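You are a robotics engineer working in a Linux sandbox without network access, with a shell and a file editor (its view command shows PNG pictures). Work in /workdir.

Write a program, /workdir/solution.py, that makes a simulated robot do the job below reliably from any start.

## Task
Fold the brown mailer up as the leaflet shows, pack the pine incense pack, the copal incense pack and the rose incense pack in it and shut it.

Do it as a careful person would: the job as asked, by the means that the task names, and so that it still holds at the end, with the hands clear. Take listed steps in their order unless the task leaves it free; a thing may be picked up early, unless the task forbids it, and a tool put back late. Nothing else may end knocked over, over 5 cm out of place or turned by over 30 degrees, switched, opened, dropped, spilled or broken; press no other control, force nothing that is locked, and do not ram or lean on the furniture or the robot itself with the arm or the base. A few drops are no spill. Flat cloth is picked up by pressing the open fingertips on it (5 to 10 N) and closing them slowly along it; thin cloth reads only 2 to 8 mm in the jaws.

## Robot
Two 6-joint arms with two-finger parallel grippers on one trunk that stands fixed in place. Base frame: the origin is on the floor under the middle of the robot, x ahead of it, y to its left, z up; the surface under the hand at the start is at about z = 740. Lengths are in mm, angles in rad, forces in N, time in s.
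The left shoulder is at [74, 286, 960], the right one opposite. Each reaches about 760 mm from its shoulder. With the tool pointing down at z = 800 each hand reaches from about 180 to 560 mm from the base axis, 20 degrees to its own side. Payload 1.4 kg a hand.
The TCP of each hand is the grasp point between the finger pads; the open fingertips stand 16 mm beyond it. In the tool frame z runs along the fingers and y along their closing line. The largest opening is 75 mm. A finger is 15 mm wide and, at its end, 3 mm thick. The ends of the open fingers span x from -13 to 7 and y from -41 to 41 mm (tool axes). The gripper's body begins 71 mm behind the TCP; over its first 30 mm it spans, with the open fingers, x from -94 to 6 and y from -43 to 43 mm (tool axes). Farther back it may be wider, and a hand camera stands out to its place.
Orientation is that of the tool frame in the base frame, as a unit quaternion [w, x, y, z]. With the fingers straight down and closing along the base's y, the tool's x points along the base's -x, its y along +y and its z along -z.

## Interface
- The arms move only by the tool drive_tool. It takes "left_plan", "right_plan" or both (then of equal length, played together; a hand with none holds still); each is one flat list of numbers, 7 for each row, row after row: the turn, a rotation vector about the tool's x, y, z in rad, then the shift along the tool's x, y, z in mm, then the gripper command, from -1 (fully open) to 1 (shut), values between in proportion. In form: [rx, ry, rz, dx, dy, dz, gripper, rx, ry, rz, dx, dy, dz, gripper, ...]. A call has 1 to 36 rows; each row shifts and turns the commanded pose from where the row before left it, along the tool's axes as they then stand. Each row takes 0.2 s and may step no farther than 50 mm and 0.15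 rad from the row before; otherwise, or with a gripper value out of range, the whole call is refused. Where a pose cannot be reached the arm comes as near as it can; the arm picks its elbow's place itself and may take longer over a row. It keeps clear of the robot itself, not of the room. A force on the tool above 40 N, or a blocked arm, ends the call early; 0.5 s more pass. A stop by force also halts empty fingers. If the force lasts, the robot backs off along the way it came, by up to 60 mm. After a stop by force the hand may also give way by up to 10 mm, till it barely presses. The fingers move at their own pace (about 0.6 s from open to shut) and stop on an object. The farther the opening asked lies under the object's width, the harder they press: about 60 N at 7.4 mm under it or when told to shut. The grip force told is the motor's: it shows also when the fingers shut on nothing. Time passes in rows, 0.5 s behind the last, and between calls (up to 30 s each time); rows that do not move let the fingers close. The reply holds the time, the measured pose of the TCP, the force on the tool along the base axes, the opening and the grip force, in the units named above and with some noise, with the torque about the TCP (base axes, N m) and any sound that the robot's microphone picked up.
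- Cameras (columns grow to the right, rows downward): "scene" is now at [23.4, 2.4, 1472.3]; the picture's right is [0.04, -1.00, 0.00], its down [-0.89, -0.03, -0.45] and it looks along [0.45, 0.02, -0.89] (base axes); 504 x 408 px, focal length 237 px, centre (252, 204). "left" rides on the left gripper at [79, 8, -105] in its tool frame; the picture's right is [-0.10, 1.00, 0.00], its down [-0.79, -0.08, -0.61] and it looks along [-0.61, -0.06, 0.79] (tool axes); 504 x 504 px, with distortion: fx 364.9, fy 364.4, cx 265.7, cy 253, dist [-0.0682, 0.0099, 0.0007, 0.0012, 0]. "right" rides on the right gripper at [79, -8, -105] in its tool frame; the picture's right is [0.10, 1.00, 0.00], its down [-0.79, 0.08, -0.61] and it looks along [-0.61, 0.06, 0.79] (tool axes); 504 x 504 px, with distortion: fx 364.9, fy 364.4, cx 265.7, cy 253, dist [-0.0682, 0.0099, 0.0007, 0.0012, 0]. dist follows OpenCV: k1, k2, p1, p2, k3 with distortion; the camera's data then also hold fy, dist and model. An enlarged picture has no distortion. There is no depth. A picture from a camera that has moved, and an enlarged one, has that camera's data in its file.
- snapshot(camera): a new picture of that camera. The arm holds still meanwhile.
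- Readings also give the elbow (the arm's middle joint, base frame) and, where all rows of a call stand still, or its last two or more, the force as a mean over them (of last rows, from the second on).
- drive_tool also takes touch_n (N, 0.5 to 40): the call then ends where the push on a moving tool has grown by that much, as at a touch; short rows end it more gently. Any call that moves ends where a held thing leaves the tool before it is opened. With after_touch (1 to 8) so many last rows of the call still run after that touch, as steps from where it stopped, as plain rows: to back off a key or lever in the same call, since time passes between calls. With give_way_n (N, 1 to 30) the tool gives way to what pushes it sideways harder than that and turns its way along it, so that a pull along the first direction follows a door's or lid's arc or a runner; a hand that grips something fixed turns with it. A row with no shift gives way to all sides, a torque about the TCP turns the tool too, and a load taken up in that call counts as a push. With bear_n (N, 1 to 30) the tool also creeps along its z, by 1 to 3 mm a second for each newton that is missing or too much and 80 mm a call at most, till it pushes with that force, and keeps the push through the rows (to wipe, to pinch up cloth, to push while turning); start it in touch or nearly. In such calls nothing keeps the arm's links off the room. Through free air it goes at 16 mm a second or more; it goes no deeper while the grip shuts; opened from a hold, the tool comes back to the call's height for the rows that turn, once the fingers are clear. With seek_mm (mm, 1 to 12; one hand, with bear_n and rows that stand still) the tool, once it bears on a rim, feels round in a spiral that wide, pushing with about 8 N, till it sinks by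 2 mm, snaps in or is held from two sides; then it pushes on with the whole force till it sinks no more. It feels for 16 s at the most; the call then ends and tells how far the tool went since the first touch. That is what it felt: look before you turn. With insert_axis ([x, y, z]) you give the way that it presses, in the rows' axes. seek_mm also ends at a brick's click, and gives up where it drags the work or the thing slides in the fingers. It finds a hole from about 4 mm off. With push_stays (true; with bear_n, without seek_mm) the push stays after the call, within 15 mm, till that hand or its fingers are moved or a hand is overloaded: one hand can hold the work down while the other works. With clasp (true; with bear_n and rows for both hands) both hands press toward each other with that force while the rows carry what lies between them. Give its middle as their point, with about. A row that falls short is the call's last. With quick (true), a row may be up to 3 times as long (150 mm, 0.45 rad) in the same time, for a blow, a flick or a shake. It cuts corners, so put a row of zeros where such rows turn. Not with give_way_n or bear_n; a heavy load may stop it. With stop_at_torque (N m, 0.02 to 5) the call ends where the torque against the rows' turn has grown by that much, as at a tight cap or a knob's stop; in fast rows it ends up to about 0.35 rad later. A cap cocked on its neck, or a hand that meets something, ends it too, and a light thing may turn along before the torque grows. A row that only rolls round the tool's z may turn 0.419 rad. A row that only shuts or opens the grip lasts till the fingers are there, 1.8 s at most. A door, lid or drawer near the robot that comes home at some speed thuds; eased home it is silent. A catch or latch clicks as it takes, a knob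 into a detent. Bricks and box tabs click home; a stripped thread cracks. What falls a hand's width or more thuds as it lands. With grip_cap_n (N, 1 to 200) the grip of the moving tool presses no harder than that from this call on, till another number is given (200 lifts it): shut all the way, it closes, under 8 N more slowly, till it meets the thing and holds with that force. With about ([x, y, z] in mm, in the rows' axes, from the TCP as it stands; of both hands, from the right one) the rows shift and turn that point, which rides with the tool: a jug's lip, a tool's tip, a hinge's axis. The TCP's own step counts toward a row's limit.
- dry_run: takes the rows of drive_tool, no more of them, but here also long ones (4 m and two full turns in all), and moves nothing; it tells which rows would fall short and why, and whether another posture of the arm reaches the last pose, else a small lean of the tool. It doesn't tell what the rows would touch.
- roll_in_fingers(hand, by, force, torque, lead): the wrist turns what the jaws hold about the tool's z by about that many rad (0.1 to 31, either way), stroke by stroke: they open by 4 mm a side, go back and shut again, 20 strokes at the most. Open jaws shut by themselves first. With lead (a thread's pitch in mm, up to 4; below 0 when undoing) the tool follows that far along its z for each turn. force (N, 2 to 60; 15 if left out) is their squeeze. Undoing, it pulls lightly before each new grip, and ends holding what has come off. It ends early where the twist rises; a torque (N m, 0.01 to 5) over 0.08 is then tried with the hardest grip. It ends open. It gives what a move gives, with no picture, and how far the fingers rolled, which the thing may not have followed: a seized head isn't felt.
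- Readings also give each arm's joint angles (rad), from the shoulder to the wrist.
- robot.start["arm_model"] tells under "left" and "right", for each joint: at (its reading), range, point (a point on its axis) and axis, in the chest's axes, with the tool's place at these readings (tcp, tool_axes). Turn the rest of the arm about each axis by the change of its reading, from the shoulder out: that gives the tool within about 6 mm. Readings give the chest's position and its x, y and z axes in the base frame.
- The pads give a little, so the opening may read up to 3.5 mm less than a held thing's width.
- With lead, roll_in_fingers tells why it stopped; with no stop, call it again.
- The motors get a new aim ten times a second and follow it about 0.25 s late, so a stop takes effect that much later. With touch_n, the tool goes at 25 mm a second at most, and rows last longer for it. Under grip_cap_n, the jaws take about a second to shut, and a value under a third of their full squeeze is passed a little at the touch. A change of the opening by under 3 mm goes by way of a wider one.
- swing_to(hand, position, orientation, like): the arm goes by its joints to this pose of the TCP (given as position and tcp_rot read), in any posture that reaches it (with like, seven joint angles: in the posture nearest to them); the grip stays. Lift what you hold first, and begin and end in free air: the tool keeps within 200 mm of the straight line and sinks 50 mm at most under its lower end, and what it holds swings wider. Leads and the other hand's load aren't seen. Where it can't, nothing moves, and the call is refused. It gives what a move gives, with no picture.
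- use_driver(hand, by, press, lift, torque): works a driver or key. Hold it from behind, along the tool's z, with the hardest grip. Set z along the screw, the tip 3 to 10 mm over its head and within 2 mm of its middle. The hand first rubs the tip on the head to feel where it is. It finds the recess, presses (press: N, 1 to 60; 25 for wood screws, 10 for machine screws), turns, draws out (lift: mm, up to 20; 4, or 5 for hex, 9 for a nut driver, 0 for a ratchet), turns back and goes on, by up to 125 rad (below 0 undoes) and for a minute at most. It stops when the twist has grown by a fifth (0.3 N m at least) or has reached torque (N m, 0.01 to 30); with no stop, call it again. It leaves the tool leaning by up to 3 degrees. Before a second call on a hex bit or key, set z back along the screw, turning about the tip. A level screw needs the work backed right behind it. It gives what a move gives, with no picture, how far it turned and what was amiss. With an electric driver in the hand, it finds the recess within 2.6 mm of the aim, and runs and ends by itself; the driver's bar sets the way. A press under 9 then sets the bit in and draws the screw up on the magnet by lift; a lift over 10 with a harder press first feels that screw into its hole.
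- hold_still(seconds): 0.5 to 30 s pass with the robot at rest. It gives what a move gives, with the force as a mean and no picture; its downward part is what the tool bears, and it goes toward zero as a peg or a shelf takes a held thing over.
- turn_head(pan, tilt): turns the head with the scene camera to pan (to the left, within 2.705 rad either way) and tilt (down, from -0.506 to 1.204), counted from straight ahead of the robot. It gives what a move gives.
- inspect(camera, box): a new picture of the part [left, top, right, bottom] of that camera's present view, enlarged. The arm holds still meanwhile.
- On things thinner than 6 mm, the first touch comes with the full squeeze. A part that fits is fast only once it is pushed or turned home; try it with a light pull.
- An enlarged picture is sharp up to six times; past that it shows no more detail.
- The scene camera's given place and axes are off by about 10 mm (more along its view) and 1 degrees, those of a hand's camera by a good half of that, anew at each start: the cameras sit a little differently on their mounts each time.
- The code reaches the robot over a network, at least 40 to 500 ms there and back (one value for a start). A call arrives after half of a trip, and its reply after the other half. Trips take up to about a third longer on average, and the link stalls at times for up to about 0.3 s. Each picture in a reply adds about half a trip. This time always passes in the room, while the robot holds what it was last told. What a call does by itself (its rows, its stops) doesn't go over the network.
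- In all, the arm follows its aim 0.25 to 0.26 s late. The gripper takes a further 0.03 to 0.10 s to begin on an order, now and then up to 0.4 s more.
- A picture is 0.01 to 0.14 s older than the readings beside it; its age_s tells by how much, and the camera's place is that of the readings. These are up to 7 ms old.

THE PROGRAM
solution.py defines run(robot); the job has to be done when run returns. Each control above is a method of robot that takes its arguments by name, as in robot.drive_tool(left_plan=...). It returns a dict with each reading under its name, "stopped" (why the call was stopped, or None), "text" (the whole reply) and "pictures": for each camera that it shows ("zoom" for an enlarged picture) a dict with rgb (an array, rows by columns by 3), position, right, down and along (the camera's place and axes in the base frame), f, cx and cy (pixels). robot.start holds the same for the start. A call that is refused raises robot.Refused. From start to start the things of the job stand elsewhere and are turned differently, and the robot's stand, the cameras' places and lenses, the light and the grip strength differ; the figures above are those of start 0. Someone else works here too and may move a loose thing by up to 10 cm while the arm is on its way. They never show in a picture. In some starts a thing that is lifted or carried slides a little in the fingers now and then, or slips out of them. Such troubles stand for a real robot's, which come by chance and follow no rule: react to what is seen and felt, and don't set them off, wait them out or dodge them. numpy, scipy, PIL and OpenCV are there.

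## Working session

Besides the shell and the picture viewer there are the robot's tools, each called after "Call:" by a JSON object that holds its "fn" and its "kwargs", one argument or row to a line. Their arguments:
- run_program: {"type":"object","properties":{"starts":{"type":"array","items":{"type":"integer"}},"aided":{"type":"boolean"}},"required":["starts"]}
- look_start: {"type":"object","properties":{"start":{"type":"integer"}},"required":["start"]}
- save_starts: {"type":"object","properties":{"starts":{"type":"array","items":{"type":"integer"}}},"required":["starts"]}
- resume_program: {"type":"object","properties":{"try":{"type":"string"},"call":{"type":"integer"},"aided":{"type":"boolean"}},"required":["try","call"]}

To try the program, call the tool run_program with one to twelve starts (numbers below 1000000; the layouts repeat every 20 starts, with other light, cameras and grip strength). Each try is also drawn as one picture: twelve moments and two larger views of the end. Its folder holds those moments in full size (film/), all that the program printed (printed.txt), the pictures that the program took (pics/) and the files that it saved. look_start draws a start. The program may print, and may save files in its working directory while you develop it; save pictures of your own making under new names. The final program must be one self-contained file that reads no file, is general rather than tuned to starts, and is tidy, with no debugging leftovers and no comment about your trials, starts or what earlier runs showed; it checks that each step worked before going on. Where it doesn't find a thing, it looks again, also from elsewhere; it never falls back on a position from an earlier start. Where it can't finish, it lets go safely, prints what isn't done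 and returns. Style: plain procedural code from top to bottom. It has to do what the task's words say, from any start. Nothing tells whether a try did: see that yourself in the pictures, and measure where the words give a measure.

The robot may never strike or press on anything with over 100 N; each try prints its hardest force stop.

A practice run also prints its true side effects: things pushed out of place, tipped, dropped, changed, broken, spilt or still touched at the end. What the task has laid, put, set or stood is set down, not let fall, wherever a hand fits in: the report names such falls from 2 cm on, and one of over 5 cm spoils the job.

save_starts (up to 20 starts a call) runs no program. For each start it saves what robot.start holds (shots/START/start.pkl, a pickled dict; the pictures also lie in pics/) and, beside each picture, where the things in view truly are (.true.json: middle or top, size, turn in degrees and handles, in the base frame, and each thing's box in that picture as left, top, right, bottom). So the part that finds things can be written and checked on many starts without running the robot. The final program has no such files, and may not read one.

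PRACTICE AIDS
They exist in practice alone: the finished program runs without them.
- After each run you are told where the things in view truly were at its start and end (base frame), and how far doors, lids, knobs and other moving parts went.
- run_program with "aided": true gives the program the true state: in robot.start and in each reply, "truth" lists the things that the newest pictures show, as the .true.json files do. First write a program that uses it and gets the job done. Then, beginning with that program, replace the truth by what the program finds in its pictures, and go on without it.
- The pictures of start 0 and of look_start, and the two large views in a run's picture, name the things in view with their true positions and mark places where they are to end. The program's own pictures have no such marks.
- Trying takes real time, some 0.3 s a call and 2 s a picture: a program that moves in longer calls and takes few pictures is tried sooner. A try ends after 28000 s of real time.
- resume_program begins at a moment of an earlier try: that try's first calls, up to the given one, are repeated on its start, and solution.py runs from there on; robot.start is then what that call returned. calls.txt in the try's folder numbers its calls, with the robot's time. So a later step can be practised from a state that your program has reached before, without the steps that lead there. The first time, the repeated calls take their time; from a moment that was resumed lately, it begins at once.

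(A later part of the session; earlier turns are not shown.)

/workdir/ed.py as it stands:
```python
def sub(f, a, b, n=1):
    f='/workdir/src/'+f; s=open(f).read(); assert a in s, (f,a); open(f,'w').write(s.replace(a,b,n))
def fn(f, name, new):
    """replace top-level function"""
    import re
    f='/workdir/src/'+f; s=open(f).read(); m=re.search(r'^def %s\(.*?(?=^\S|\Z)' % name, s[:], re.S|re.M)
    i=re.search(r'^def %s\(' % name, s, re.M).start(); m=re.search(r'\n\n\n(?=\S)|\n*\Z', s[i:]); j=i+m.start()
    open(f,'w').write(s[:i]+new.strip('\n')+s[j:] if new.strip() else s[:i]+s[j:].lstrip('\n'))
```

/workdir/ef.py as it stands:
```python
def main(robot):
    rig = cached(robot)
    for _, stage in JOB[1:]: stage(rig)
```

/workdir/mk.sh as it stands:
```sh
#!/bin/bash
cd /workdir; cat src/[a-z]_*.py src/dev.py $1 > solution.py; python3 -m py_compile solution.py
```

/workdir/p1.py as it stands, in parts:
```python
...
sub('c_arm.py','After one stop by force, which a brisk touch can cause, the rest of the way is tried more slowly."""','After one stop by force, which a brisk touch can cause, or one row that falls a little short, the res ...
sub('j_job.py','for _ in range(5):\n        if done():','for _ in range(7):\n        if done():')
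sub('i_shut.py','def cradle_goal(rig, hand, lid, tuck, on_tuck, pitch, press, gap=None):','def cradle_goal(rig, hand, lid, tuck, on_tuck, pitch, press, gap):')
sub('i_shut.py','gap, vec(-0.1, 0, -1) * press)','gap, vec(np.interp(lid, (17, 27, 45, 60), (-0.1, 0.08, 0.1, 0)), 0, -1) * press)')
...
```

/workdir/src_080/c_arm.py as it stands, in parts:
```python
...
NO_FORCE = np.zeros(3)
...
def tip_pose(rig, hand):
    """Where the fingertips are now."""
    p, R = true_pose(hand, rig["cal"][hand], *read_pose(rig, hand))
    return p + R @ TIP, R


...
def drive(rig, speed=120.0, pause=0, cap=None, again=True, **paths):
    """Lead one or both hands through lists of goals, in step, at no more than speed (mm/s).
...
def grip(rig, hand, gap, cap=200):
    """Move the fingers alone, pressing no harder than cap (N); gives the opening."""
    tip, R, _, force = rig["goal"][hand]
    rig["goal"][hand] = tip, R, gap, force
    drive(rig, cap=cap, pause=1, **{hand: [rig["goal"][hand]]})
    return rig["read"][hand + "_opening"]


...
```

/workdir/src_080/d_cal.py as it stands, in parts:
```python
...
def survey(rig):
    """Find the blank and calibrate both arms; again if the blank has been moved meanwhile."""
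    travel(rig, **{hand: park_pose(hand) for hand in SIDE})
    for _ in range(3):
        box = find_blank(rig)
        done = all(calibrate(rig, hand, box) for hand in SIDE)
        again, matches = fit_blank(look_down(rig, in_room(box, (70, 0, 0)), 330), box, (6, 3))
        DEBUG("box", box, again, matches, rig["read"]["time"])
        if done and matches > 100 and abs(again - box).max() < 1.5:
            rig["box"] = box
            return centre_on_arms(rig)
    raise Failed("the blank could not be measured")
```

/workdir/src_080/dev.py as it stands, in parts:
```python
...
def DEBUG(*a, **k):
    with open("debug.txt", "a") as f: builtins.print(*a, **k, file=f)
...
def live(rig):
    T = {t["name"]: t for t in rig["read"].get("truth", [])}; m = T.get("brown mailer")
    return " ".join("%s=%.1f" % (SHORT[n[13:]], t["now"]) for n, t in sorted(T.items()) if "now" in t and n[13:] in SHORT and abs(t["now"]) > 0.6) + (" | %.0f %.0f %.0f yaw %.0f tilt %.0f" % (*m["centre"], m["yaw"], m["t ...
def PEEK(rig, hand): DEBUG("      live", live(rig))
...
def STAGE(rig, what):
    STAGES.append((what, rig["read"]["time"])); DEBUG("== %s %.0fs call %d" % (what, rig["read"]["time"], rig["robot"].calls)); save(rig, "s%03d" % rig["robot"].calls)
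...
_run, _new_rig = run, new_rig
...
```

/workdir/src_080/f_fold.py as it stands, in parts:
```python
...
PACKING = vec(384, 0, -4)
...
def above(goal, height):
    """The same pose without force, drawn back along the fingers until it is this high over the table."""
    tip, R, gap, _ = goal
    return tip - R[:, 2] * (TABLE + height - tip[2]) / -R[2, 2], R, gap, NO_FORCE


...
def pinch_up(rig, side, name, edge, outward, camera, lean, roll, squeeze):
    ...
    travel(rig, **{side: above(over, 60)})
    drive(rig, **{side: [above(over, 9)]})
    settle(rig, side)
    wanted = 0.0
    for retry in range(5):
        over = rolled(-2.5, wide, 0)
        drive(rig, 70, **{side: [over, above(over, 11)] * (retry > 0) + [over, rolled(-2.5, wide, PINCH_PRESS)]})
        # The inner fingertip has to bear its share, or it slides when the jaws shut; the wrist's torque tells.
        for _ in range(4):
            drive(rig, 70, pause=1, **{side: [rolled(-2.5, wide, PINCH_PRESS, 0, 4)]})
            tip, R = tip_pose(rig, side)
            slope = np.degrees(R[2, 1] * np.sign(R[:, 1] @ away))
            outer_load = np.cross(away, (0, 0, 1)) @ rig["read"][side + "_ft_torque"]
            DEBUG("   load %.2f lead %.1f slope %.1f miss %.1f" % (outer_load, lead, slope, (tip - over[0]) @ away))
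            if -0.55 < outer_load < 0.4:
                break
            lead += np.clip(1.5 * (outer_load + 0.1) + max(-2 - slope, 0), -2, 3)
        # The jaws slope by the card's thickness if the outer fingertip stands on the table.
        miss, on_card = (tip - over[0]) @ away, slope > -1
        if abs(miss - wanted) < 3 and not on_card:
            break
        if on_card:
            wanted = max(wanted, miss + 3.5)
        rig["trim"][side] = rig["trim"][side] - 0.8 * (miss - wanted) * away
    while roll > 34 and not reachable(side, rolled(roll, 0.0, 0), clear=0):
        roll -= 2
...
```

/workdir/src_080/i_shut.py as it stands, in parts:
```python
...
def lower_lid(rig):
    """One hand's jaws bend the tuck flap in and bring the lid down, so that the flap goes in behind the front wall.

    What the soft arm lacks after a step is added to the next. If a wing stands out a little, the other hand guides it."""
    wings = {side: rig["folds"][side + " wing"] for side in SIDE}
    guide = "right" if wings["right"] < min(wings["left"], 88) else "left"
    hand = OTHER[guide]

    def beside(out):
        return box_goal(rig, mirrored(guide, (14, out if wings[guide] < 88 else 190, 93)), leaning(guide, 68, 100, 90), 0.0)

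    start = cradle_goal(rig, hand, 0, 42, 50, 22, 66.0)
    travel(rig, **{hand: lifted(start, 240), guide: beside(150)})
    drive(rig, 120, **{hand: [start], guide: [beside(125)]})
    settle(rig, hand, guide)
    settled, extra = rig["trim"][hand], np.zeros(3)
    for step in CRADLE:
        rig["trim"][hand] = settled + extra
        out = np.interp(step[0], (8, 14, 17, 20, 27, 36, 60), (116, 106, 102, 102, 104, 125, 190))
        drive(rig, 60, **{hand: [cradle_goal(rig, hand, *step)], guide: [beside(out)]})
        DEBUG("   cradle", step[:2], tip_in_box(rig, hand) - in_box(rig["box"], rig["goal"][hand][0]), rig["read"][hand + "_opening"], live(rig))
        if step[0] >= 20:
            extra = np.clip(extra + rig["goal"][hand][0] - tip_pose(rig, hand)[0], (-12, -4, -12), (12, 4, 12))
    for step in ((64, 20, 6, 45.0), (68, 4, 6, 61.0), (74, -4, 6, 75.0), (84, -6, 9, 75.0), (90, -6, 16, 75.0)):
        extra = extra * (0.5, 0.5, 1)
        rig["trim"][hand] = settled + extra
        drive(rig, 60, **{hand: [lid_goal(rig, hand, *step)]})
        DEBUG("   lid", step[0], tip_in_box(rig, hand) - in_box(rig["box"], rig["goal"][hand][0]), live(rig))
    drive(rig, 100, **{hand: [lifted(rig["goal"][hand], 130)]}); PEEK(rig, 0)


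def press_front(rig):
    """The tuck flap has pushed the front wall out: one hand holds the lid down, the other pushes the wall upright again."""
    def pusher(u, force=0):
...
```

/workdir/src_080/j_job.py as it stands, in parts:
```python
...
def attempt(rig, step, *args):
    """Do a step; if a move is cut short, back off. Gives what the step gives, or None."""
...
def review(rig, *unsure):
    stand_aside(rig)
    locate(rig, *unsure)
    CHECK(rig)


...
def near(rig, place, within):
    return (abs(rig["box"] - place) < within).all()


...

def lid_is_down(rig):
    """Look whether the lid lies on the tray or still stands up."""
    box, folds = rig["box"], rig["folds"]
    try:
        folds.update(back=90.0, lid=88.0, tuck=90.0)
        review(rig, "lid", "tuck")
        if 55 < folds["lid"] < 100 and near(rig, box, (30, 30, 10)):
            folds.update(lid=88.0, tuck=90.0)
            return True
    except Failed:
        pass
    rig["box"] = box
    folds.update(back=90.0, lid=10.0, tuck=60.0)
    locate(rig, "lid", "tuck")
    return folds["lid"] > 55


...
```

```bash
cd /workdir && cat > /tmp/p.py <<'E'
from ed import *
sub('i_shut.py','''        if step[0] >= 20:
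''','''        if rig["read"][hand + "_opening"] > step[4] + 5.5:
            # The lid has slipped back and the flap's edge is caught in the jaws.
            rig["trim"][hand], caught = settled, (*tip_pose(rig, hand), 75.0, NO_FORCE)
            drive(rig, 100, **{hand: [caught, above(caught, 235)], guide: [beside(190)]})
            return False
        if step[0] >= 20:
''')
sub('i_shut.py','''130)]}); PEEK(rig, 0)


def press_front''','''130)]}); PEEK(rig, 0)
    return True


def press_front''')
sub('i_shut.py','''If a wing stands out a little, the other hand guides it."""''','''If a wing stands out a little, the other hand guides it.
    Tells whether the hand got to the end of its way."""''')
fn('j_job.py','lid_is_down','''def lid_is_down(rig):
    """Look whether the lid lies on the tray."""
    box, folds = rig["box"], rig["folds"]
    try:
        folds.update(back=90.0, lid=88.0, tuck=90.0)
        review(rig, "lid", "tuck")
        if 55 < folds["lid"] < 98 and near(rig, box, (28, 28, 10)):
            folds.update(lid=88.0, tuck=90.0)
            return True
    except Failed:
        pass
    rig["box"] = box
    return False
''')
sub('j_job.py','''    for _ in range(3):
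        STAGE(rig, "lowering the lid")
        attempt(rig, lower_lid)
        if lid_is_down(rig):
            break
        if rig["folds"]["lid"] > 24 or not near(rig, PACKING, (70, 70, 20)):
''','''    for _ in range(4):
        STAGE(rig, "lowering the lid")
        if attempt(rig, lower_lid) is not False and lid_is_down(rig):
            break
        rig["folds"].update(back=90.0, lid=10.0, tuck=70.0)
        review(rig, "lid", "tuck")
        if rig["folds"]["lid"] > 55:
            break
        if rig["folds"]["lid"] > 24 or not near(rig, PACKING, (90, 90, 20)):
''')
E
PYTHONPATH=. python3 /tmp/p.py && ./mk.sh e.py; cat src/d_cal.py src/g_packsee.py src/h_pack.py; ls runs/080_start202/*.pkl | tail -4
```

```text
# ---------------------------------------------------------------- finding the blank, calibrating on it

def find_blank(rig):
    """The flat blank's place; the head camera's own pose is corrected on it."""
    _, box = search_blank(view_of(rig["robot"].snapshot(camera="scene")["pictures"]["scene"]))
    rig["scene"] = np.zeros(6)
    wide = look_down(rig, in_room(box, (70, 0, 0)), 330)
    box, _ = fit_blank(wide, box, (20, 12, 8))
    views = [wide] + [look_down(rig, in_room(box, at), 150) for at in ((0, 150, 0), (0, -150, 0), (170, 0, 0))]
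    x = np.zeros(6)
    for reach in (14, 7, 3, 3):
        edges = [outline_edges(shifted(view, x), box, reach) for view in views]
        x = least_squares(lambda x: np.concatenate([edge_misses(shifted(v, x), box, e) for v, e in zip(views, edges)]),
                          x, loss="cauchy", f_scale=reach / 6, x_scale=[0.01] * 3 + [3] * 3).x
    rig["scene"] = x
    return box


def calibration_poses(hand, box, count):
    """Varied hand poses whose camera looks at the blank, in an order that is quick to go through."""
    rng, poses = np.random.default_rng(0), []
    for _ in range(20000):
        R = rot(rng.uniform(-1, 1, 3) * (0.8, 0.8, 0)) @ rz(rng.uniform(-110, 110)) @ DOWN
        tip = vec(rng.uniform(240, 470), box[1] / 2 + SIDE[hand] * rng.uniform(-120, 240), TABLE + rng.uniform(60, 130))
        camera, sight = tip + R @ (79, 0, -121), R @ unit((-0.45, 0, 0.89))
        if sight[2] > -0.65 or camera[2] < TABLE + 180 or (tip + R @ (-94, 0, -87))[0] > 540:
            continue
        spot = in_box(box, camera + sight * (TABLE - camera[2]) / sight[2])
        if np.hypot(spot[0] - 40, spot[1]) < 130 and room_margin(tip, R) > 35 and reach_margin(hand, tip - R @ TIP, R) > 0.15:
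            poses.append((tip, R, 75.0, NO_FORCE))
        if len(poses) == count:
            break
    order = [park_pose(hand)]
    while poses:
        order.append(poses.pop(int(np.argmin([rows_needed(order[-1], pose, 220) for pose in poses]))))
    return order[1:]


def calibrate(rig, hand, box):
    """Measure an arm's errors by looking at the blank from many poses."""
    sightings, cal = [], np.zeros(22)
    rig["cal"][hand] = cal
    restart_from_here(rig, hand, 75.0)
    for pose in calibration_poses(hand, box, 13):
        travel(rig, pause=1, **{hand: pose})
        read = view_of(rig["robot"].snapshot(camera=hand)["pictures"][hand])
        view = true_view(hand, cal, read)
        found = fit_camera(view, box, len(sightings) < 4)
        if found:
            sightings.append((read, *sighting(view, box, found[1], found[0])))
            if len(sightings) in (1, 2, 4, 7):
                cal, _ = fit_arm(hand, cal, sightings)
    travel(rig, **{hand: park_pose(hand)})
    if len(sightings) < 7:
        return False
    rig["cal"][hand], misses = fit_arm(hand, cal, sightings, fingertip_pixels([s[0] for s in sightings]))
    rig["goal"][hand] = (*tip_pose(rig, hand), 75.0, NO_FORCE)
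    DEBUG(hand, len(sightings), "rms %.2f" % misses.std(), np.degrees(rig["cal"][hand][:6]), misses[-4:])
    return misses.std() < 2.5


def centre_on_arms(rig):
    """Shift the room's axes so that the robot stands where it says it does."""
    shift = (rig["cal"]["left"][13:15] + rig["cal"]["right"][13:15]) / 2
    rig["box"][:2] -= shift
    rig["scene"][3:5] -= shift
    for hand in SIDE:
        rig["cal"][hand][13:15] -= shift
        restart_from_here(rig, hand, 75.0)


def survey(rig):
    """Find the blank and calibrate both arms; again if the blank has been moved meanwhile."""
    travel(rig, **{hand: park_pose(hand) for hand in SIDE})
    for _ in range(3):
        box = find_blank(rig)
        done = all(calibrate(rig, hand, box) for hand in SIDE)
        again, matches = fit_blank(look_down(rig, in_room(box, (70, 0, 0)), 330), box, (6, 3))
        DEBUG("box", box, again, matches, rig["read"]["time"])
        if done and matches > 100 and abs(again - box).max() < 1.5:
            rig["box"] = box
            return centre_on_arms(rig)
    raise Failed("the blank could not be measured")


# ---------------------------------------------------------------- finding the packs
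# A pack's place is (x, y, turn of its length).

PACK = vec(172, 36, 16)
PLAN_STEP = 4.0
PLAN = np.stack(np.broadcast_arrays(np.arange(100, 760, PLAN_STEP), np.arange(-660, 660, PLAN_STEP)[:, None], TABLE), -1)


def ramp(value, low, high):
    return np.clip((value - low) / (high - low), 0, 1)


def off_green(view):
    """The logarithms of a picture's red, green and blue, less those of the green table."""
    soft = np.log(cv2.GaussianBlur(view["rgb"].astype(np.float32), (0, 0), 1.0) + 4)
    green = soft[..., 1] - (soft[..., 0] + soft[..., 2]) / 2
    green[(soft[..., 1] < 3.6) | (soft[..., 2] > soft[..., 1])] = 0
    return np.moveaxis(soft - np.median(soft[green > np.percentile(green, 94)], 0), -1, 0)


def pack_map(view):
    """How much each pixel looks like a pack: lighter and a little warmer than the green table."""
    r, g, b = off_green(view)
    return ramp(g, 0.1, 0.3) * ramp(r - g, 0.04, 0.14) * ramp(r - b, 0.46, 0.36) * (0.3 + 0.7 * ramp(r - b, 0.08, 0.18))


def pack_pattern(along, across):
    """Weights for points about a pack's middle: its body counts for it, a band round it against it."""
    body = ramp(abs(along), 88, 84) * ramp(abs(across), 20, 16)
    band = ramp(abs(along), 104, 100) * ramp(abs(across), 30, 26) - body
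    return body / body.sum() - band / band.sum()


def pack_points(view, place):
    """The pixels of a pack and of a band round it, and how far along and across the pack they lie.

    Its outline is made by the top edges on the sides away from the camera, and by the bottom edges on the others."""
    along, across = np.meshgrid(np.arange(-104, 105, 2.0), np.arange(-30, 31, 2.0))
    eye = in_box(place, view["p"])
    away = np.where(abs(along) - abs(across) > (PACK[0] - PACK[1]) / 2, along * (along - eye[0]), across * (across - eye[1])) > 0
    return project(view, in_room(place, np.stack([along, across, PACK[2] * away], -1))), along, across


def fit_pack(view, likeness, place):
    """The place near a guess where a pack matches the picture best, and how well it does."""
    pattern = pack_pattern(*pack_points(view, place)[1:])

    def match(place):
        return (sample(likeness, pack_points(view, place)[0], 0.3) * pattern).sum()

    for scale in (7, 3, 1.5, 0.7, 0.3):
        for step in (np.r_[rz(place[2])[:2, 0], 0], np.r_[rz(place[2])[:2, 1], 0] * min(3 / scale, 1), vec(0, 0, 0.7) * min(3 / scale, 1)):
            place = max((place + step * scale * move for move in (0, -1, 1, -2, 2)), key=match)
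    return place, match(place)


def by_far_end(view, place):
    """A pack's place, corrected along its length by the end that lies away from a camera close by."""
    end = -np.sign(in_box(place, view["p"])[0])
    along, across = np.meshgrid(np.arange(50, 122.0), np.arange(-12, 13, 2.0))
    pale = sample(view["rgb"][..., 2].astype(np.float32), project(view, in_room(place, np.stack([end * along, across, 0 * along + PACK[2]], -1))), 0)
    drops = np.median(pale[:, :-4] - pale[:, 4:], 0)
    if drops.max() < 0.18 * np.median(pale[:, :10]):
        return place
    return vec(*in_room(place, (end * (53 + drops.argmax() - PACK[0] / 2), 0, 0))[:2], place[2])


def standing_out(view, likeness, place):
    """How well something that matches a pack is set off on all four sides, as parts of other things are not."""
    pixels, along, across = pack_points(view, place)
    body = pack_pattern(along, across) > 0
    seen, pale = sample(likeness, pixels, 0.3), sample(view["rgb"].min(-1).astype(np.float32), pixels, 0)
    sides = [~body & side for side in (along > 88, along < -88, across > 20, across < -20)]
    beyond = sample(likeness, project(view, in_room(place, [[[(end * x, y, 8) for y in (-6, 0, 6)] for x in range(88, 136, 4)] for end in (-1, 1)])), 0)
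    if beyond.max(2).min(1).max() > 0.42:
        return -1.0
    on_pale_ground = max(pale[side].mean() for side in sides) > 0.84 * pale[body].mean()
    return seen[body].mean() - max(seen[side].mean() for side in sides) - 0.3 * on_pale_ground


def plan_of(view, image, height, outside):
    return sample(image.astype(np.float32), project(view, PLAN + (0, 0, height)), outside)


def packs_in(view, known):
    """The places of the packs in a picture, the best match first; one that lies at a known place needn't stand out."""
    likeness = pack_map(view)
    plan = plan_of(view, likeness, PACK[2] / 2, 0.3)
    x, y = np.meshgrid(*[np.arange(-108, 109, PLAN_STEP)] * 2)
    turns = np.arange(-90, 90, 5.0)
    matches = np.array([cv2.filter2D(plan, -1, pack_pattern(x * cos(a) + y * sin(a), y * cos(a) - x * sin(a)).astype(np.float32))
                        for a in turns])
    found = []
    while matches.max() > 0.3 and len(found) < 10:
        k, row, column = np.unravel_index(matches.argmax(), matches.shape)
        guess = vec(*PLAN[row, column, :2], turns[k])
        place, match = fit_pack(view, likeness, guess)
        familiar = any((abs(in_box(other, (*place[:2], 0))[:2]) < (30, 12)).all() for other in known)
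        found.append((place, (match + (0.55 if familiar else standing_out(view, likeness, place))) / 2))
        for spent in (guess, place):
            matches[:, (abs(in_box(spent, PLAN)[..., :2]) < (110, 27)).all(-1)] = 0
    DEBUG("   packs", *["%s %.2f" % pack for pack in found if pack[1] > 0.25])
    return [place for place, match in sorted(found, key=lambda pack: -pack[1]) if match > 0.4]


def next_pack(view, packs):
    """Pine, then copal, then rose: of their paper bands copal's is the bluest and rose's the reddest."""
    red, _, blue = off_green(view)

    def redness(place):
        pixels, along, across = pack_points(view, place)
        return np.percentile(sample(red - blue, pixels, 1)[(abs(along) < 72) & (abs(across) < 9)], 12)

    return sorted(packs, key=redness)[len(packs) == 3]


# ---------------------------------------------------------------- moving packs

PACK_GRIP = 14.0
PACK_OFFSET = 10.0
PACK_GAP = 56.0


def pack_goal(hand, place, lean, height, gap, back=0.0):
    """Jaws across a pack, the camera on the robot's side, the hand leaning back along the pack."""
    heading = (place[2] + 20 * SIDE[hand] + 90) % 180 - 90 - 20 * SIDE[hand]
    return in_room((*place[:2], heading), (PACK_OFFSET - back, 0, height)), rz(heading) @ ry(-lean) @ DOWN, gap, NO_FORCE


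def lean_for(hand, *places):
    """The least lean with which a hand reaches packs at all these places; None if there is none."""
    for lean in sorted(range(-24, 52, 4), key=abs):
        if all(reachable(hand, pack_goal(hand, place, lean, height, 0.0)) for place in places for height in (4, 95)):
            return lean


def off_plate(place):
    """A pack's place, moved ahead as far as it takes to lift it past the robot's plate."""
    return place + (max(186 + PACK[0] / 2 * abs(cos(place[2])) + PACK[1] / 2 * abs(sin(place[2])) - place[0], 0), 0, 0)


def holds_pack(rig, hand):
    return abs(rig["read"][hand + "_opening"] - PACK[1]) < 6


def pick_pack(rig, hand, place, lean):
    """Pick a pack up if the hand's camera finds it at or near the place where it was seen."""
    for _ in range(2):
        travel(rig, pause=1, **{hand: pack_goal(hand, place, lean, 90, PACK_GAP, 40)})
        view = look(rig, hand)
        seen, match = fit_pack(view, pack_map(view), place)
        seen = by_far_end(view, seen)
        DEBUG("   pack", place, lean, seen - place, "%.2f" % match)
        if match < 0.4:
            return False
        if abs(seen - place).max() < 20:
            break
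        place = seen
    else:
        return False
    drive(rig, 160, **{hand: [pack_goal(hand, seen, lean, 30, PACK_GAP)]})
    settle(rig, hand)
    drive(rig, 100, **{hand: [pack_goal(hand, seen, lean, 4, PACK_GAP)]})
    grip(rig, hand, 0.0, PACK_GRIP)
    gap = 0.0 if holds_pack(rig, hand) else PACK_GAP
    drive(rig, 140, pause=1, **{hand: [pack_goal(hand, at, lean, height, gap) for at, height in ((seen, 4), (seen, 30), (off_plate(seen), 36), (off_plate(seen), 70))]})
    return holds_pack(rig, hand)


def lay_pack(rig, hand, place, lean):
    drive(rig, 180, **{hand: [pack_goal(hand, at, lean, height, 0.0) for at, height in ((off_plate(place), 60), (off_plate(place), 34), (place, 28))]})
    settle(rig, hand)
    drive(rig, 80, **{hand: [pack_goal(hand, place, lean, 4, 0.0)]})
    grip(rig, hand, 50.0)
    drive(rig, 180, **{hand: [pack_goal(hand, place, lean, 90, 50.0)]})
    rig["packs"].append(place)


def move_pack(rig, hand, place, target):
    lean = lean_for(hand, place, target)
    if lean is not None and pick_pack(rig, hand, place, lean):
        lay_pack(rig, hand, target, lean)
        return True


def patch(place, *outline):
    """The cells of the table's plan inside an outline that is given in a place's axes."""
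    corners = (in_room(place, np.c_[np.array(outline), np.zeros(len(outline))]) - PLAN[0, 0])[:, :2] / PLAN_STEP
    return cv2.fillPoly(np.zeros(PLAN.shape[:2], np.uint8), [np.round(corners).astype(np.int32)], 1) > 0


def oblong(place, length, width):
    return patch(place, *[(x * length / 2, y * width / 2) for x, y in ((1, 1), (1, -1), (-1, -1), (-1, 1))])


def grown(cells, by):
    return cv2.distanceTransform((~cells).astype(np.uint8), cv2.DIST_L2, 3) * PLAN_STEP <= by


def blank_patch(box, up_to=300):
    half = HALF_OUTLINE[HALF_OUTLINE[:, 0] < up_to]
    return patch(box, *half, *half[::-1] * (1, -1))


def strange_things(rig, view, packs):
    """Where something else than bare table, the mailer or a pack is seen."""
    r, g, b = off_green(view)
    bare = plan_of(view, ((abs(r - g) < 0.11) & (abs(r - b) < 0.16) & (g < 0.55)) | (shadow_of(view, rig["box"], rig["folds"]) > 0), 0, 0) > 0.5
    for place in packs:
        bare |= oblong(place, PACK[0] + 16, PACK[1] + 16)
    strange = grown(~grown(bare, 9), 9)
    hidden = PLAN[0, :, 0] < 216
    strange[:, hidden] = strange[:, [hidden.sum()]]
    return strange


def working_room(start, y, slack):
    """The part of the table that the blank sweeps if it is folded at this y; with the low hands' part, less some slack."""
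    aslant, straight = vec(ASLANT[0], y, ASLANT[1]), vec(STRAIGHT, y, 0)
    legs = ((start, aslant, 300), (aslant, aslant * (1, 1, 0), 120), (aslant * (1, 1, 0), straight, 120))
    swept = np.any([blank_patch(a + (b - a) * share, up_to) for a, b, up_to in legs for share in np.linspace(0, 1, 9)], 0)
    hands = oblong(straight - (20, 0, 0), 70, 580) | oblong((415, y + 270, 0), 120, 150) | grown(oblong(TURNED, 8, 8), 140)
    hands |= oblong(PACKING + (60, 0, 0), 190, 400)
    return swept, swept | ~grown(~hands, slack)


def free_spots(hand, place, taken, room):
    """Where to lay a pack, for each of some headings: far from the working room, clear of what is taken, within easy reach."""
    clear = cv2.distanceTransform((~room).astype(np.uint8), cv2.DIST_L2, 3) * PLAN_STEP
    away = np.linalg.norm((PLAN - shoulder(hand))[..., :2], axis=-1)
    far = np.linalg.norm(PLAN[..., :2] - place[:2], axis=-1)
    middle, spots = PLAN[30, 30], []
    for heading in (0, -15, 15, -30, 30):
        body = oblong((*middle[:2], heading), PACK[0] + 4, PACK[1] + 4)[:61, :61].astype(np.uint8)
        jaws = body | oblong((*middle[:2], heading), 60, PACK_GAP + 14)[:61, :61]
        margin = cv2.erode(clear, body)
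        cost = 0.8 * np.maximum(away - 495, 0) + 0.5 * np.maximum(290 - PLAN[..., 0], 0) + 0.03 * far + 0.2 * abs(heading) - np.minimum(margin, 70)
        cost[(margin < 8) | (cv2.dilate(taken.astype(np.uint8), jaws) > 0) | (PLAN[..., 0] < 230) | (away > 600)] = np.inf
        best = ((cost.flat[k], vec(*PLAN.reshape(-1, 3)[k, :2], heading)) for k in np.argsort(cost, None)[:12] if cost.flat[k] < np.inf)
        spots += islice((spot for spot in best if lean_for(hand, place, spot[1]) is not None), 1)
    return [spot for _, spot in sorted(spots, key=lambda spot: spot[0])]


def hand_for(rig, place):
    return "left" if place[1] > rig["box"][1] else "right"


def pack_moves(rig, packs, taken, room, thrifty):
    """The moves that take the packs out of the working room, in their order; None if they find no place."""
    if not packs:
        return []
    place, hand = packs[0], hand_for(rig, packs[0])
    if thrifty and not (oblong(place, PACK[0] + 6, PACK[1] + 6) & room).any():
        return pack_moves(rig, packs[1:], taken | oblong(place, *PACK[:2] + 8), room, thrifty)
    for spot in free_spots(hand, place, np.any([taken] + [oblong(other, *PACK[:2] + 8) for other in packs[1:]], 0), room):
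        later = pack_moves(rig, packs[1:], taken | oblong(spot, *PACK[:2] + 8), room, thrifty)
        if later is not None:
            return [(hand, place, spot)] + later


def plan_room(rig, view, packs, slack):
    """The handiest y at which the blank can be folded, and the moves of packs that this takes; None if there is none."""
    strange, plans = strange_things(rig, view, packs), []
    packs = sorted(packs, key=lambda place: (place[1] > rig["box"][1], -abs(place[1] - rig["box"][1])))
    for y in np.arange(-80, 71, 10.0):
        swept, room = working_room(rig["box"], y, slack)
        trouble = 0.25 * abs(y - np.clip(rig["box"][1] + 20, -40, 20)) + (swept & strange & ~grown(blank_patch(rig["box"]), 12)).sum()
        for thrifty in (True, False):
            moves = pack_moves(rig, packs, strange, room, thrifty)
            if moves is not None:
                plans.append((trouble + sum(8 + 3 * max(abs(lean_for(hand, spot)) - 12, 0) for hand, _, spot in moves), y, moves))
    return min(plans, key=lambda plan: plan[0])[1:] if plans else None


def find_packs(rig, count):
    """The head's view of the table and the packs that lie outside the mailer; a second look is made with the arms elsewhere."""
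    for wider in (0, 60):
        travel(rig, pause=1, **{hand: park_pose(hand, wider) for hand in SIDE})
        view = look_down(rig, vec(400, rig["box"][1], TABLE), 600)
        packs = [place for place in packs_in(view, rig["packs"]) if (abs(in_box(rig["box"], (*place[:2], 0))[:2]) > (85, 135)).any()][:count]
        if len(packs) == count:
            rig["packs"] = list(packs)
            break
    return view, packs


def slid_in_hand(rig, hand, lean):
    """How far a held pack has slid away from the camera, along its length."""
    tip, R, _, _ = pack_goal(hand, vec(0, 0, 0), lean, 4, 0.0)
    place, axes = true_mount(hand, rig["cal"][hand])
    view = dict(look(rig, hand), p=tip + R @ (place - TIP), R=R @ axes)
    DEBUG("   in hand", by_far_end(view, vec(0, 0, 0)))
    return by_far_end(view, vec(0, 0, 0))[0]


def in_tray(rig, hand, lean, along, height, gap=0.0, press=0):
    """Jaws across the tray; the hand leans towards the front wall, so that its wrist keeps clear of the upright lid."""
    R = mirrored_axes(hand, ry(-19) @ rz(-90) @ ry(-lean) @ DOWN)
    return box_goal(rig, mirrored(hand, (5, along, height)), R, gap, vec(0, 0, -press))


def put_pack(rig, hand, place, lean, layer):
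    """Take a held pack round the lid's wing and lay it on those in the tray; if the way is barred, back where it was."""
    level = np.clip(lean, -8, 16)
    low, high = CARD + PACK[2] * layer + (15, 11, 11)[layer], 108 + 80 * sin(abs(lean - level))
    u, v, _ = in_box(rig["box"], rig["goal"][hand][0])
    start = lifted(rig["goal"][hand], 100)
    clear = moved(rig, hand, start, (0, max(290 - abs(v), 0) * (u > -70), 0))
    beside = moved(rig, hand, above(in_tray(rig, hand, level, 0, low), high), (-40, 270, 0))
    try:
        drive(rig, 180, **{hand: [start, clear]})
        travel(rig, 180, 1, **{hand: beside})
        if not holds_pack(rig, hand):
            return False
        inside = in_tray(rig, hand, level, slid_in_hand(rig, hand, lean) - PACK_OFFSET, low)
        drive(rig, 160, **{hand: [moved(rig, hand, above(inside, high), (-25, 0, 0)), above(inside, high)]})
        settle(rig, hand)
        if not holds_pack(rig, hand):
            drive(rig, 180, **{hand: [beside]})
            return False
        drive(rig, 90, **{hand: [inside]})
    except Stopped:
        drive(rig, 120, **{hand: [lifted(rig["goal"][hand], high), beside, clear]})
        lay_pack(rig, hand, place, lean)
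        return False
    DEBUG("   put", tip_in_box(rig, hand), rig["read"][hand + "_opening"], live(rig))
    held = holds_pack(rig, hand)
    grip(rig, hand, 43.0)
    out = above(rig["goal"][hand], 104)
    drive(rig, 140, **{hand: [out, moved(rig, hand, out, (-40, 0, 0)), moved(rig, hand, out, (-50, 200, 20))]})
    return held


def packs_in_tray(rig):
    """Count the packs in the tray by the height at which a fingertip meets them."""
    over = above(in_tray(rig, "left", 0, 0, 56), 104)
    beside = moved(rig, "left", over, (-40, 220, 0))
    travel(rig, left=beside)
    drive(rig, 180, left=[moved(rig, "left", over, (-25, 0, 0)), over])
    for count in (3, 2, 1, 0):
        drive(rig, 50, left=[in_tray(rig, "left", 0, 0, max(PACK[2] * count - 6, 4))])
        if tip_in_box(rig, "left")[2] > PACK[2] * count - 2 and rig["read"]["left_force"][2] > 4:
            break
    drive(rig, 140, left=[over, moved(rig, "left", over, (-40, 0, 0)), beside])
    return count
runs/080_start202/s423.pkl
runs/080_start202/s441.pkl
runs/080_start202/s459.pkl
runs/080_start202/s481.pkl
```

```bash
cd /workdir && cat > eab.py <<'E'
_cg = cradle_goal; FIRST = [True]
def cradle_goal(rig, hand, lid, *a):
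    if lid == 43 and FIRST[0]:
        FIRST[0] = False
        grip(rig, hand, 62.0); grip(rig, hand, 49.0); DEBUG("   forced", rig["read"][hand + "_opening"], rig["read"][hand + "_grasp_force"], live(rig))
    return _cg(rig, hand, lid, *a)
def main(robot):
    _run(robot)
E
./mk.sh ef.py && python3 fake.py 300 -20 0 0 | tail -4; ./mk.sh eab.py; cp -r src src_081
```

```text
  ?? stand_aside:1012 review:1939 | lreach -0 J6 @0/5
== front {'lid': 92, 'front': 81} 650
== front {'lid': 92, 'front': 90} 689
fake ok, 689 s, 379 calls
```

Call:
{"fn": "run_program", "kwargs": {
  "starts": [221,224,226,227,231,232,234,238,242,249],
  "aided": true
}}

```text
start 221: the program ran to its end; ended at 997 s after 539 calls; force stops 0; side effects: none; picture: runs/081_start221/film.png
truly, at the start (base frame, mm): brown mailer middle [293.0, 70.0, 741.0], turned -98.0 degrees; pine incense pack middle [364.0, 391.0, 748.0], turned -75.0 degrees; brown mailer inside top [297.0, 69.0, 743.0], turned -98.0 degrees; copal incense pack middle [475.0, -159.0, 748.0], turned -84.0 degrees; rose incense pack middle [424.0, -254.0, 748.0], turned 80.0 degrees; brown mailer right back ear middle [355.0, -72.0, 741.0], turned to 0.0 degrees (shut 90.0, open 0.0); brown mailer left back ear middle [393.0, 187.0, 741.0], turned to 0.0 degrees (shut 90.0, open 0.0); brown mailer right outer wall middle [272.0, -78.0, 741.0], turned to -0.0 degrees (shut 90.0, open 0.0); brown mailer right wall top middle [266.0, -116.0, 741.0], turned to -0.0 degrees (shut 90.0, open 0.0); brown mailer left outer wall middle [315.0, 217.0, 741.0], turned to -0.0 degrees (shut 90.0, open 0.0); brown mailer right inner wall middle [261.0, -154.0, 741.0], turned to -0.0 degrees (shut 90.0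, open 0.0); brown mailer left wall top middle [320.0, 255.0, 741.0], turned to -0.0 degrees (shut 90.0, open 0.0); brown mailer right lid wing middle [437.0, -80.0, 741.0], turned to 0.0 degrees (shut 90.0, open 0.0); brown mailer back wall middle [376.0, 58.0, 741.0], turned to -0.0 degrees (shut 90.0, open 0.0); brown mailer left lid wing middle [473.0, 173.0, 741.0], turned to 0.0 degrees (shut 90.0, open 0.0); brown mailer left inner wall middle [326.0, 293.0, 741.0], turned to -0.0 degrees (shut 90.0, open 0.0)
truly, at the end (base frame, mm): brown mailer middle [377.0, -1.0, 741.0], turned -95.0 degrees; pine incense pack middle [392.0, 8.0, 751.0], turned 172.0 degrees; copal incense pack middle [388.0, 8.0, 767.0], turned -10.0 degrees; rose incense pack middle [381.0, -3.0, 783.0], turned 173.0 degrees; mould wall middle [327.0, -405.0, 763.0], turned -90.0 degrees; mould wall middle [358.0, -405.0, 763.0], turned -90.0 degrees; mould wall middle [296.0, -405.0, 763.0], turned -90.0 degrees; rammer middle [396.0, -405.0, 771.0], turned -90.0 degrees; mould wall middle [265.0, -405.0, 763.0], turned -90.0 degrees; parts rack middle [370.0, -405.0, 749.0], turned -90.0 degrees; rammer middle [436.0, -405.0, 771.0], turned -90.0 degrees; rammer middle [476.0, -405.0, 771.0], turned -90.0 degrees; brown mailer right wall top middle [367.0, -110.0, 813.0], turned to 86.9 degrees (shut 90.0, open 0.0); brown mailer left wall top middle [387.0, 109.0, 813.0], turned to 87.5 degrees (shut 90.0, open 0.0); brown mailer right outer wall middle [367.0, -114.0, 777.0], turned to 89.6 degrees (shut 90.0, open 0.0); brown mailer left front ear middle [355.0, 112.0, 778.0], turned to 89.3 degrees (shut 90.0, open 0.0)
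truly, parts that move: brown mailer right back ear turns from 90 (shut) to 0 (open) degrees: 0 at the start, -0.9 to 115.3 on the way, 89.4 at the end; brown mailer left back ear turns from 90 (shut) to 0 (open) degrees: 0 at the start, 0 to 119.5 on the way, 89.4 at the end; brown mailer right outer wall turns from 90 (shut) to 0 (open) degrees: -0 at the start, -0.2 to 90.1 on the way, 89.6 at the end; brown mailer right wall top turns from 90 (shut) to 0 (open) degrees: -0 at the start, -2.2 to 89.4 on the way, 86.9 at the end; brown mailer left outer wall turns from 90 (shut) to 0 (open) degrees: -0 at the start, -0.2 to 90.1 on the way, 89.6 at the end; brown mailer right inner wall turns from 90 (shut) to 0 (open) degrees: -0 at the start, -0 to 151.2 on the way, 92.5 at the end; brown mailer left wall top turns from 90 (shut) to 0 (open) degrees: -0 at the start, -3.3 to 88.6 on the way, 87.5 at the end; brown mailer right lid wing turns from 90 (shut) to 0 (open) degrees: 0 at the start, 0 to 172 on the way, 93.5 at the end
The mailer is folded, packed and shut.

start 224: the program ran to its end; ended at 957 s after 531 calls; force stops 2, the hardest at 40 N; side effects: none; picture: runs/081_start224/film.png
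truly, at the start (base frame, mm): brown mailer middle [353.0, -4.0, 741.0], turned -89.0 degrees; pine incense pack middle [460.0, 311.0, 748.0], turned -107.0 degrees; brown mailer inside top [357.0, -3.0, 743.0], turned -89.0 degrees; copal incense pack middle [556.0, -210.0, 748.0], turned -102.0 degrees; rose incense pack middle [509.0, -299.0, 748.0], turned 102.0 degrees; brown mailer left front ear middle [270.0, 126.0, 741.0], turned to -0.0 degrees (shut 90.0, open 0.0); brown mailer left outer wall middle [351.0, 145.0, 741.0], turned to -0.0 degrees (shut 90.0, open 0.0); brown mailer left wall top middle [350.0, 184.0, 741.0], turned to -0.0 degrees (shut 90.0, open 0.0); brown mailer front wall middle [271.0, -5.0, 741.0], turned to -0.0 degrees (shut 90.0, open 0.0); brown mailer left back ear middle [432.0, 129.0, 741.0], turned to 0.0 degrees (shut 90.0, open 0.0); mould wall middle [315.0, -455.0, 763.0], turned -90.0 degrees; brown mailer left inner wall middle [349.0, 222.0, 741.0], turned to -0.0 degrees (shut 90.0, open 0.0); mould wall middle [346.0, -455.0, 763.0], turned -90.0 degrees; brown mailer back wall middle [437.0, -2.0, 741.0], turned to -0.0 degrees (shut 90.0, open 0.0); mould wall middle [377.0, -455.0, 763.0], turned -90.0 degrees; mould wall middle [408.0, -455.0, 763.0], turned -90.0 degrees
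truly, at the end (base frame, mm): brown mailer middle [360.0, -2.0, 741.0], turned -97.0 degrees; pine incense pack middle [364.0, -5.0, 751.0], turned 173.0 degrees; mould wall middle [315.0, -455.0, 763.0], turned -90.0 degrees; mould wall middle [346.0, -455.0, 763.0], turned -90.0 degrees; mould wall middle [377.0, -455.0, 763.0], turned -90.0 degrees; mould wall middle [408.0, -455.0, 763.0], turned -90.0 degrees; rammer middle [446.0, -455.0, 771.0], turned -90.0 degrees; parts rack middle [420.0, -455.0, 749.0], turned -90.0 degrees; rammer middle [486.0, -455.0, 771.0], turned -90.0 degrees; brown mailer right wall top middle [348.0, -112.0, 813.0], turned to 86.3 degrees (shut 90.0, open 0.0); brown mailer left wall top middle [373.0, 107.0, 813.0], turned to 86.6 degrees (shut 90.0, open 0.0); brown mailer right outer wall middle [347.0, -115.0, 777.0], turned to 89.6 degrees (shut 90.0, open 0.0); rammer middle [526.0, -455.0, 771.0], turned -90.0 degrees; brown mailer right front ear middle [319.0, -108.0, 777.0], turned to 89.4 degrees (shut 90.0, open 0.0); brown mailer right inner wall middle [348.0, -108.0, 778.0], turned to 93.1 degrees (shut 90.0, open 0.0); brown mailer right lid wing middle [352.0, -102.0, 785.0], turned to 94.0 degrees (shut 90.0, open 0.0)
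truly, parts that move: brown mailer left front ear turns from 90 (shut) to 0 (open) degrees: -0 at the start, -0 to 120.1 on the way, 89.4 at the end; brown mailer left outer wall turns from 90 (shut) to 0 (open) degrees: -0 at the start, -0.2 to 90.2 on the way, 89.6 at the end; brown mailer left wall top turns from 90 (shut) to 0 (open) degrees: -0 at the start, -3.8 to 92.3 on the way, 86.6 at the end; brown mailer front wall turns from 90 (shut) to 0 (open) degrees: -0 at the start, -0 to 110.6 on the way, 85.6 at the end; brown mailer left back ear turns from 90 (shut) to 0 (open) degrees: 0 at the start, 0 to 114.6 on the way, 89.5 at the end; brown mailer left inner wall turns from 90 (shut) to 0 (open) degrees: -0 at the start, -0 to 138.3 on the way, 92.8 at the end; brown mailer back wall turns from 90 (shut) to 0 (open) degrees: -0 at the start, -0.6 to 106.5 on the way, 91 at the end; brown mailer right inner wall turns from 90 (shut) to 0 (open) degrees: -0 at the start, -0 to 143 on the way, 93.1 at the end
The mailer is folded, packed and shut.

start 226: the program ran to its end; ended at 955 s after 528 calls; force stops 0; side effects: none; picture: runs/081_start226/film.png
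truly, at the start (base frame, mm): brown mailer middle [357.0, 61.0, 741.0], turned -95.0 degrees; pine incense pack middle [392.0, 395.0, 748.0], turned -60.0 degrees; brown mailer inside top [361.0, 61.0, 743.0], turned -95.0 degrees; copal incense pack middle [500.0, -152.0, 748.0], turned -90.0 degrees; rose incense pack middle [519.0, -214.0, 748.0], turned -89.0 degrees; mould wall middle [315.0, -405.0, 763.0], turned -90.0 degrees; mould wall middle [346.0, -405.0, 763.0], turned -90.0 degrees; mould wall middle [377.0, -405.0, 763.0], turned -90.0 degrees; mould wall middle [408.0, -405.0, 763.0], turned -90.0 degrees; brown mailer left front ear middle [287.0, 198.0, 741.0], turned to -0.0 degrees (shut 90.0, open 0.0); rammer middle [446.0, -405.0, 771.0], turned -90.0 degrees; parts rack middle [420.0, -405.0, 749.0], turned -90.0 degrees; brown mailer left outer wall middle [370.0, 209.0, 741.0], turned to -0.0 degrees (shut 90.0, open 0.0); brown mailer front wall middle [274.0, 68.0, 741.0], turned to -0.0 degrees (shut 90.0, open 0.0); brown mailer left wall top middle [373.0, 248.0, 741.0], turned to -0.0 degrees (shut 90.0, open 0.0); brown mailer left inner wall middle [376.0, 286.0, 741.0], turned to -0.0 degrees (shut 90.0, open 0.0)
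truly, at the end (base frame, mm): brown mailer middle [384.0, 1.0, 741.0], turned -93.0 degrees; pine incense pack middle [399.0, 8.0, 751.0], turned 173.0 degrees; copal incense pack middle [398.0, 9.0, 767.0], turned -12.0 degrees; rose incense pack middle [391.0, 7.0, 783.0], turned -6.0 degrees; mould wall middle [346.0, -405.0, 763.0], turned -90.0 degrees; mould wall middle [315.0, -405.0, 763.0], turned -90.0 degrees; mould wall middle [377.0, -405.0, 763.0], turned -90.0 degrees; mould wall middle [408.0, -405.0, 763.0], turned -90.0 degrees; rammer middle [446.0, -405.0, 771.0], turned -90.0 degrees; parts rack middle [420.0, -405.0, 749.0], turned -90.0 degrees; rammer middle [486.0, -405.0, 771.0], turned -90.0 degrees; rammer middle [526.0, -405.0, 771.0], turned -90.0 degrees; brown mailer right wall top middle [379.0, -109.0, 813.0], turned to 86.8 degrees (shut 90.0, open 0.0); brown mailer left wall top middle [390.0, 111.0, 813.0], turned to 87.0 degrees (shut 90.0, open 0.0); brown mailer right outer wall middle [378.0, -112.0, 777.0], turned to 89.6 degrees (shut 90.0, open 0.0); brown mailer left front ear middle [358.0, 113.0, 778.0], turned to 89.3 degrees (shut 90.0, open 0.0)
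truly, parts that move: brown mailer left front ear turns from 90 (shut) to 0 (open) degrees: -0 at the start, -0 to 113.3 on the way, 89.3 at the end; brown mailer left outer wall turns from 90 (shut) to 0 (open) degrees: -0 at the start, -0.2 to 90.2 on the way, 89.6 at the end; brown mailer front wall turns from 90 (shut) to 0 (open) degrees: -0 at the start, -0 to 107.5 on the way, 81.6 at the end; brown mailer left wall top turns from 90 (shut) to 0 (open) degrees: -0 at the start, -3.3 to 90.1 on the way, 87 at the end; brown mailer left inner wall turns from 90 (shut) to 0 (open) degrees: -0 at the start, -0 to 147.5 on the way, 92.4 at the end; brown mailer left back ear turns from 90 (shut) to 0 (open) degrees: 0 at the start, -0.3 to 121.7 on the way, 89.4 at the end; brown mailer back wall turns from 90 (shut) to 0 (open) degrees: -0 at the start, -0.4 to 105.8 on the way, 91.1 at the end; brown mailer left lid wing turns from 90 (shut) to 0 (open) degrees: 0 at the start, 0 to 172 on the way, 91.2 at the end
The mailer is folded, packed and shut.

start 227: the program ran to its end; ended at 935 s after 482 calls; force stops 1, the hardest at 40 N; side effects: none; picture: runs/081_start227/film.png
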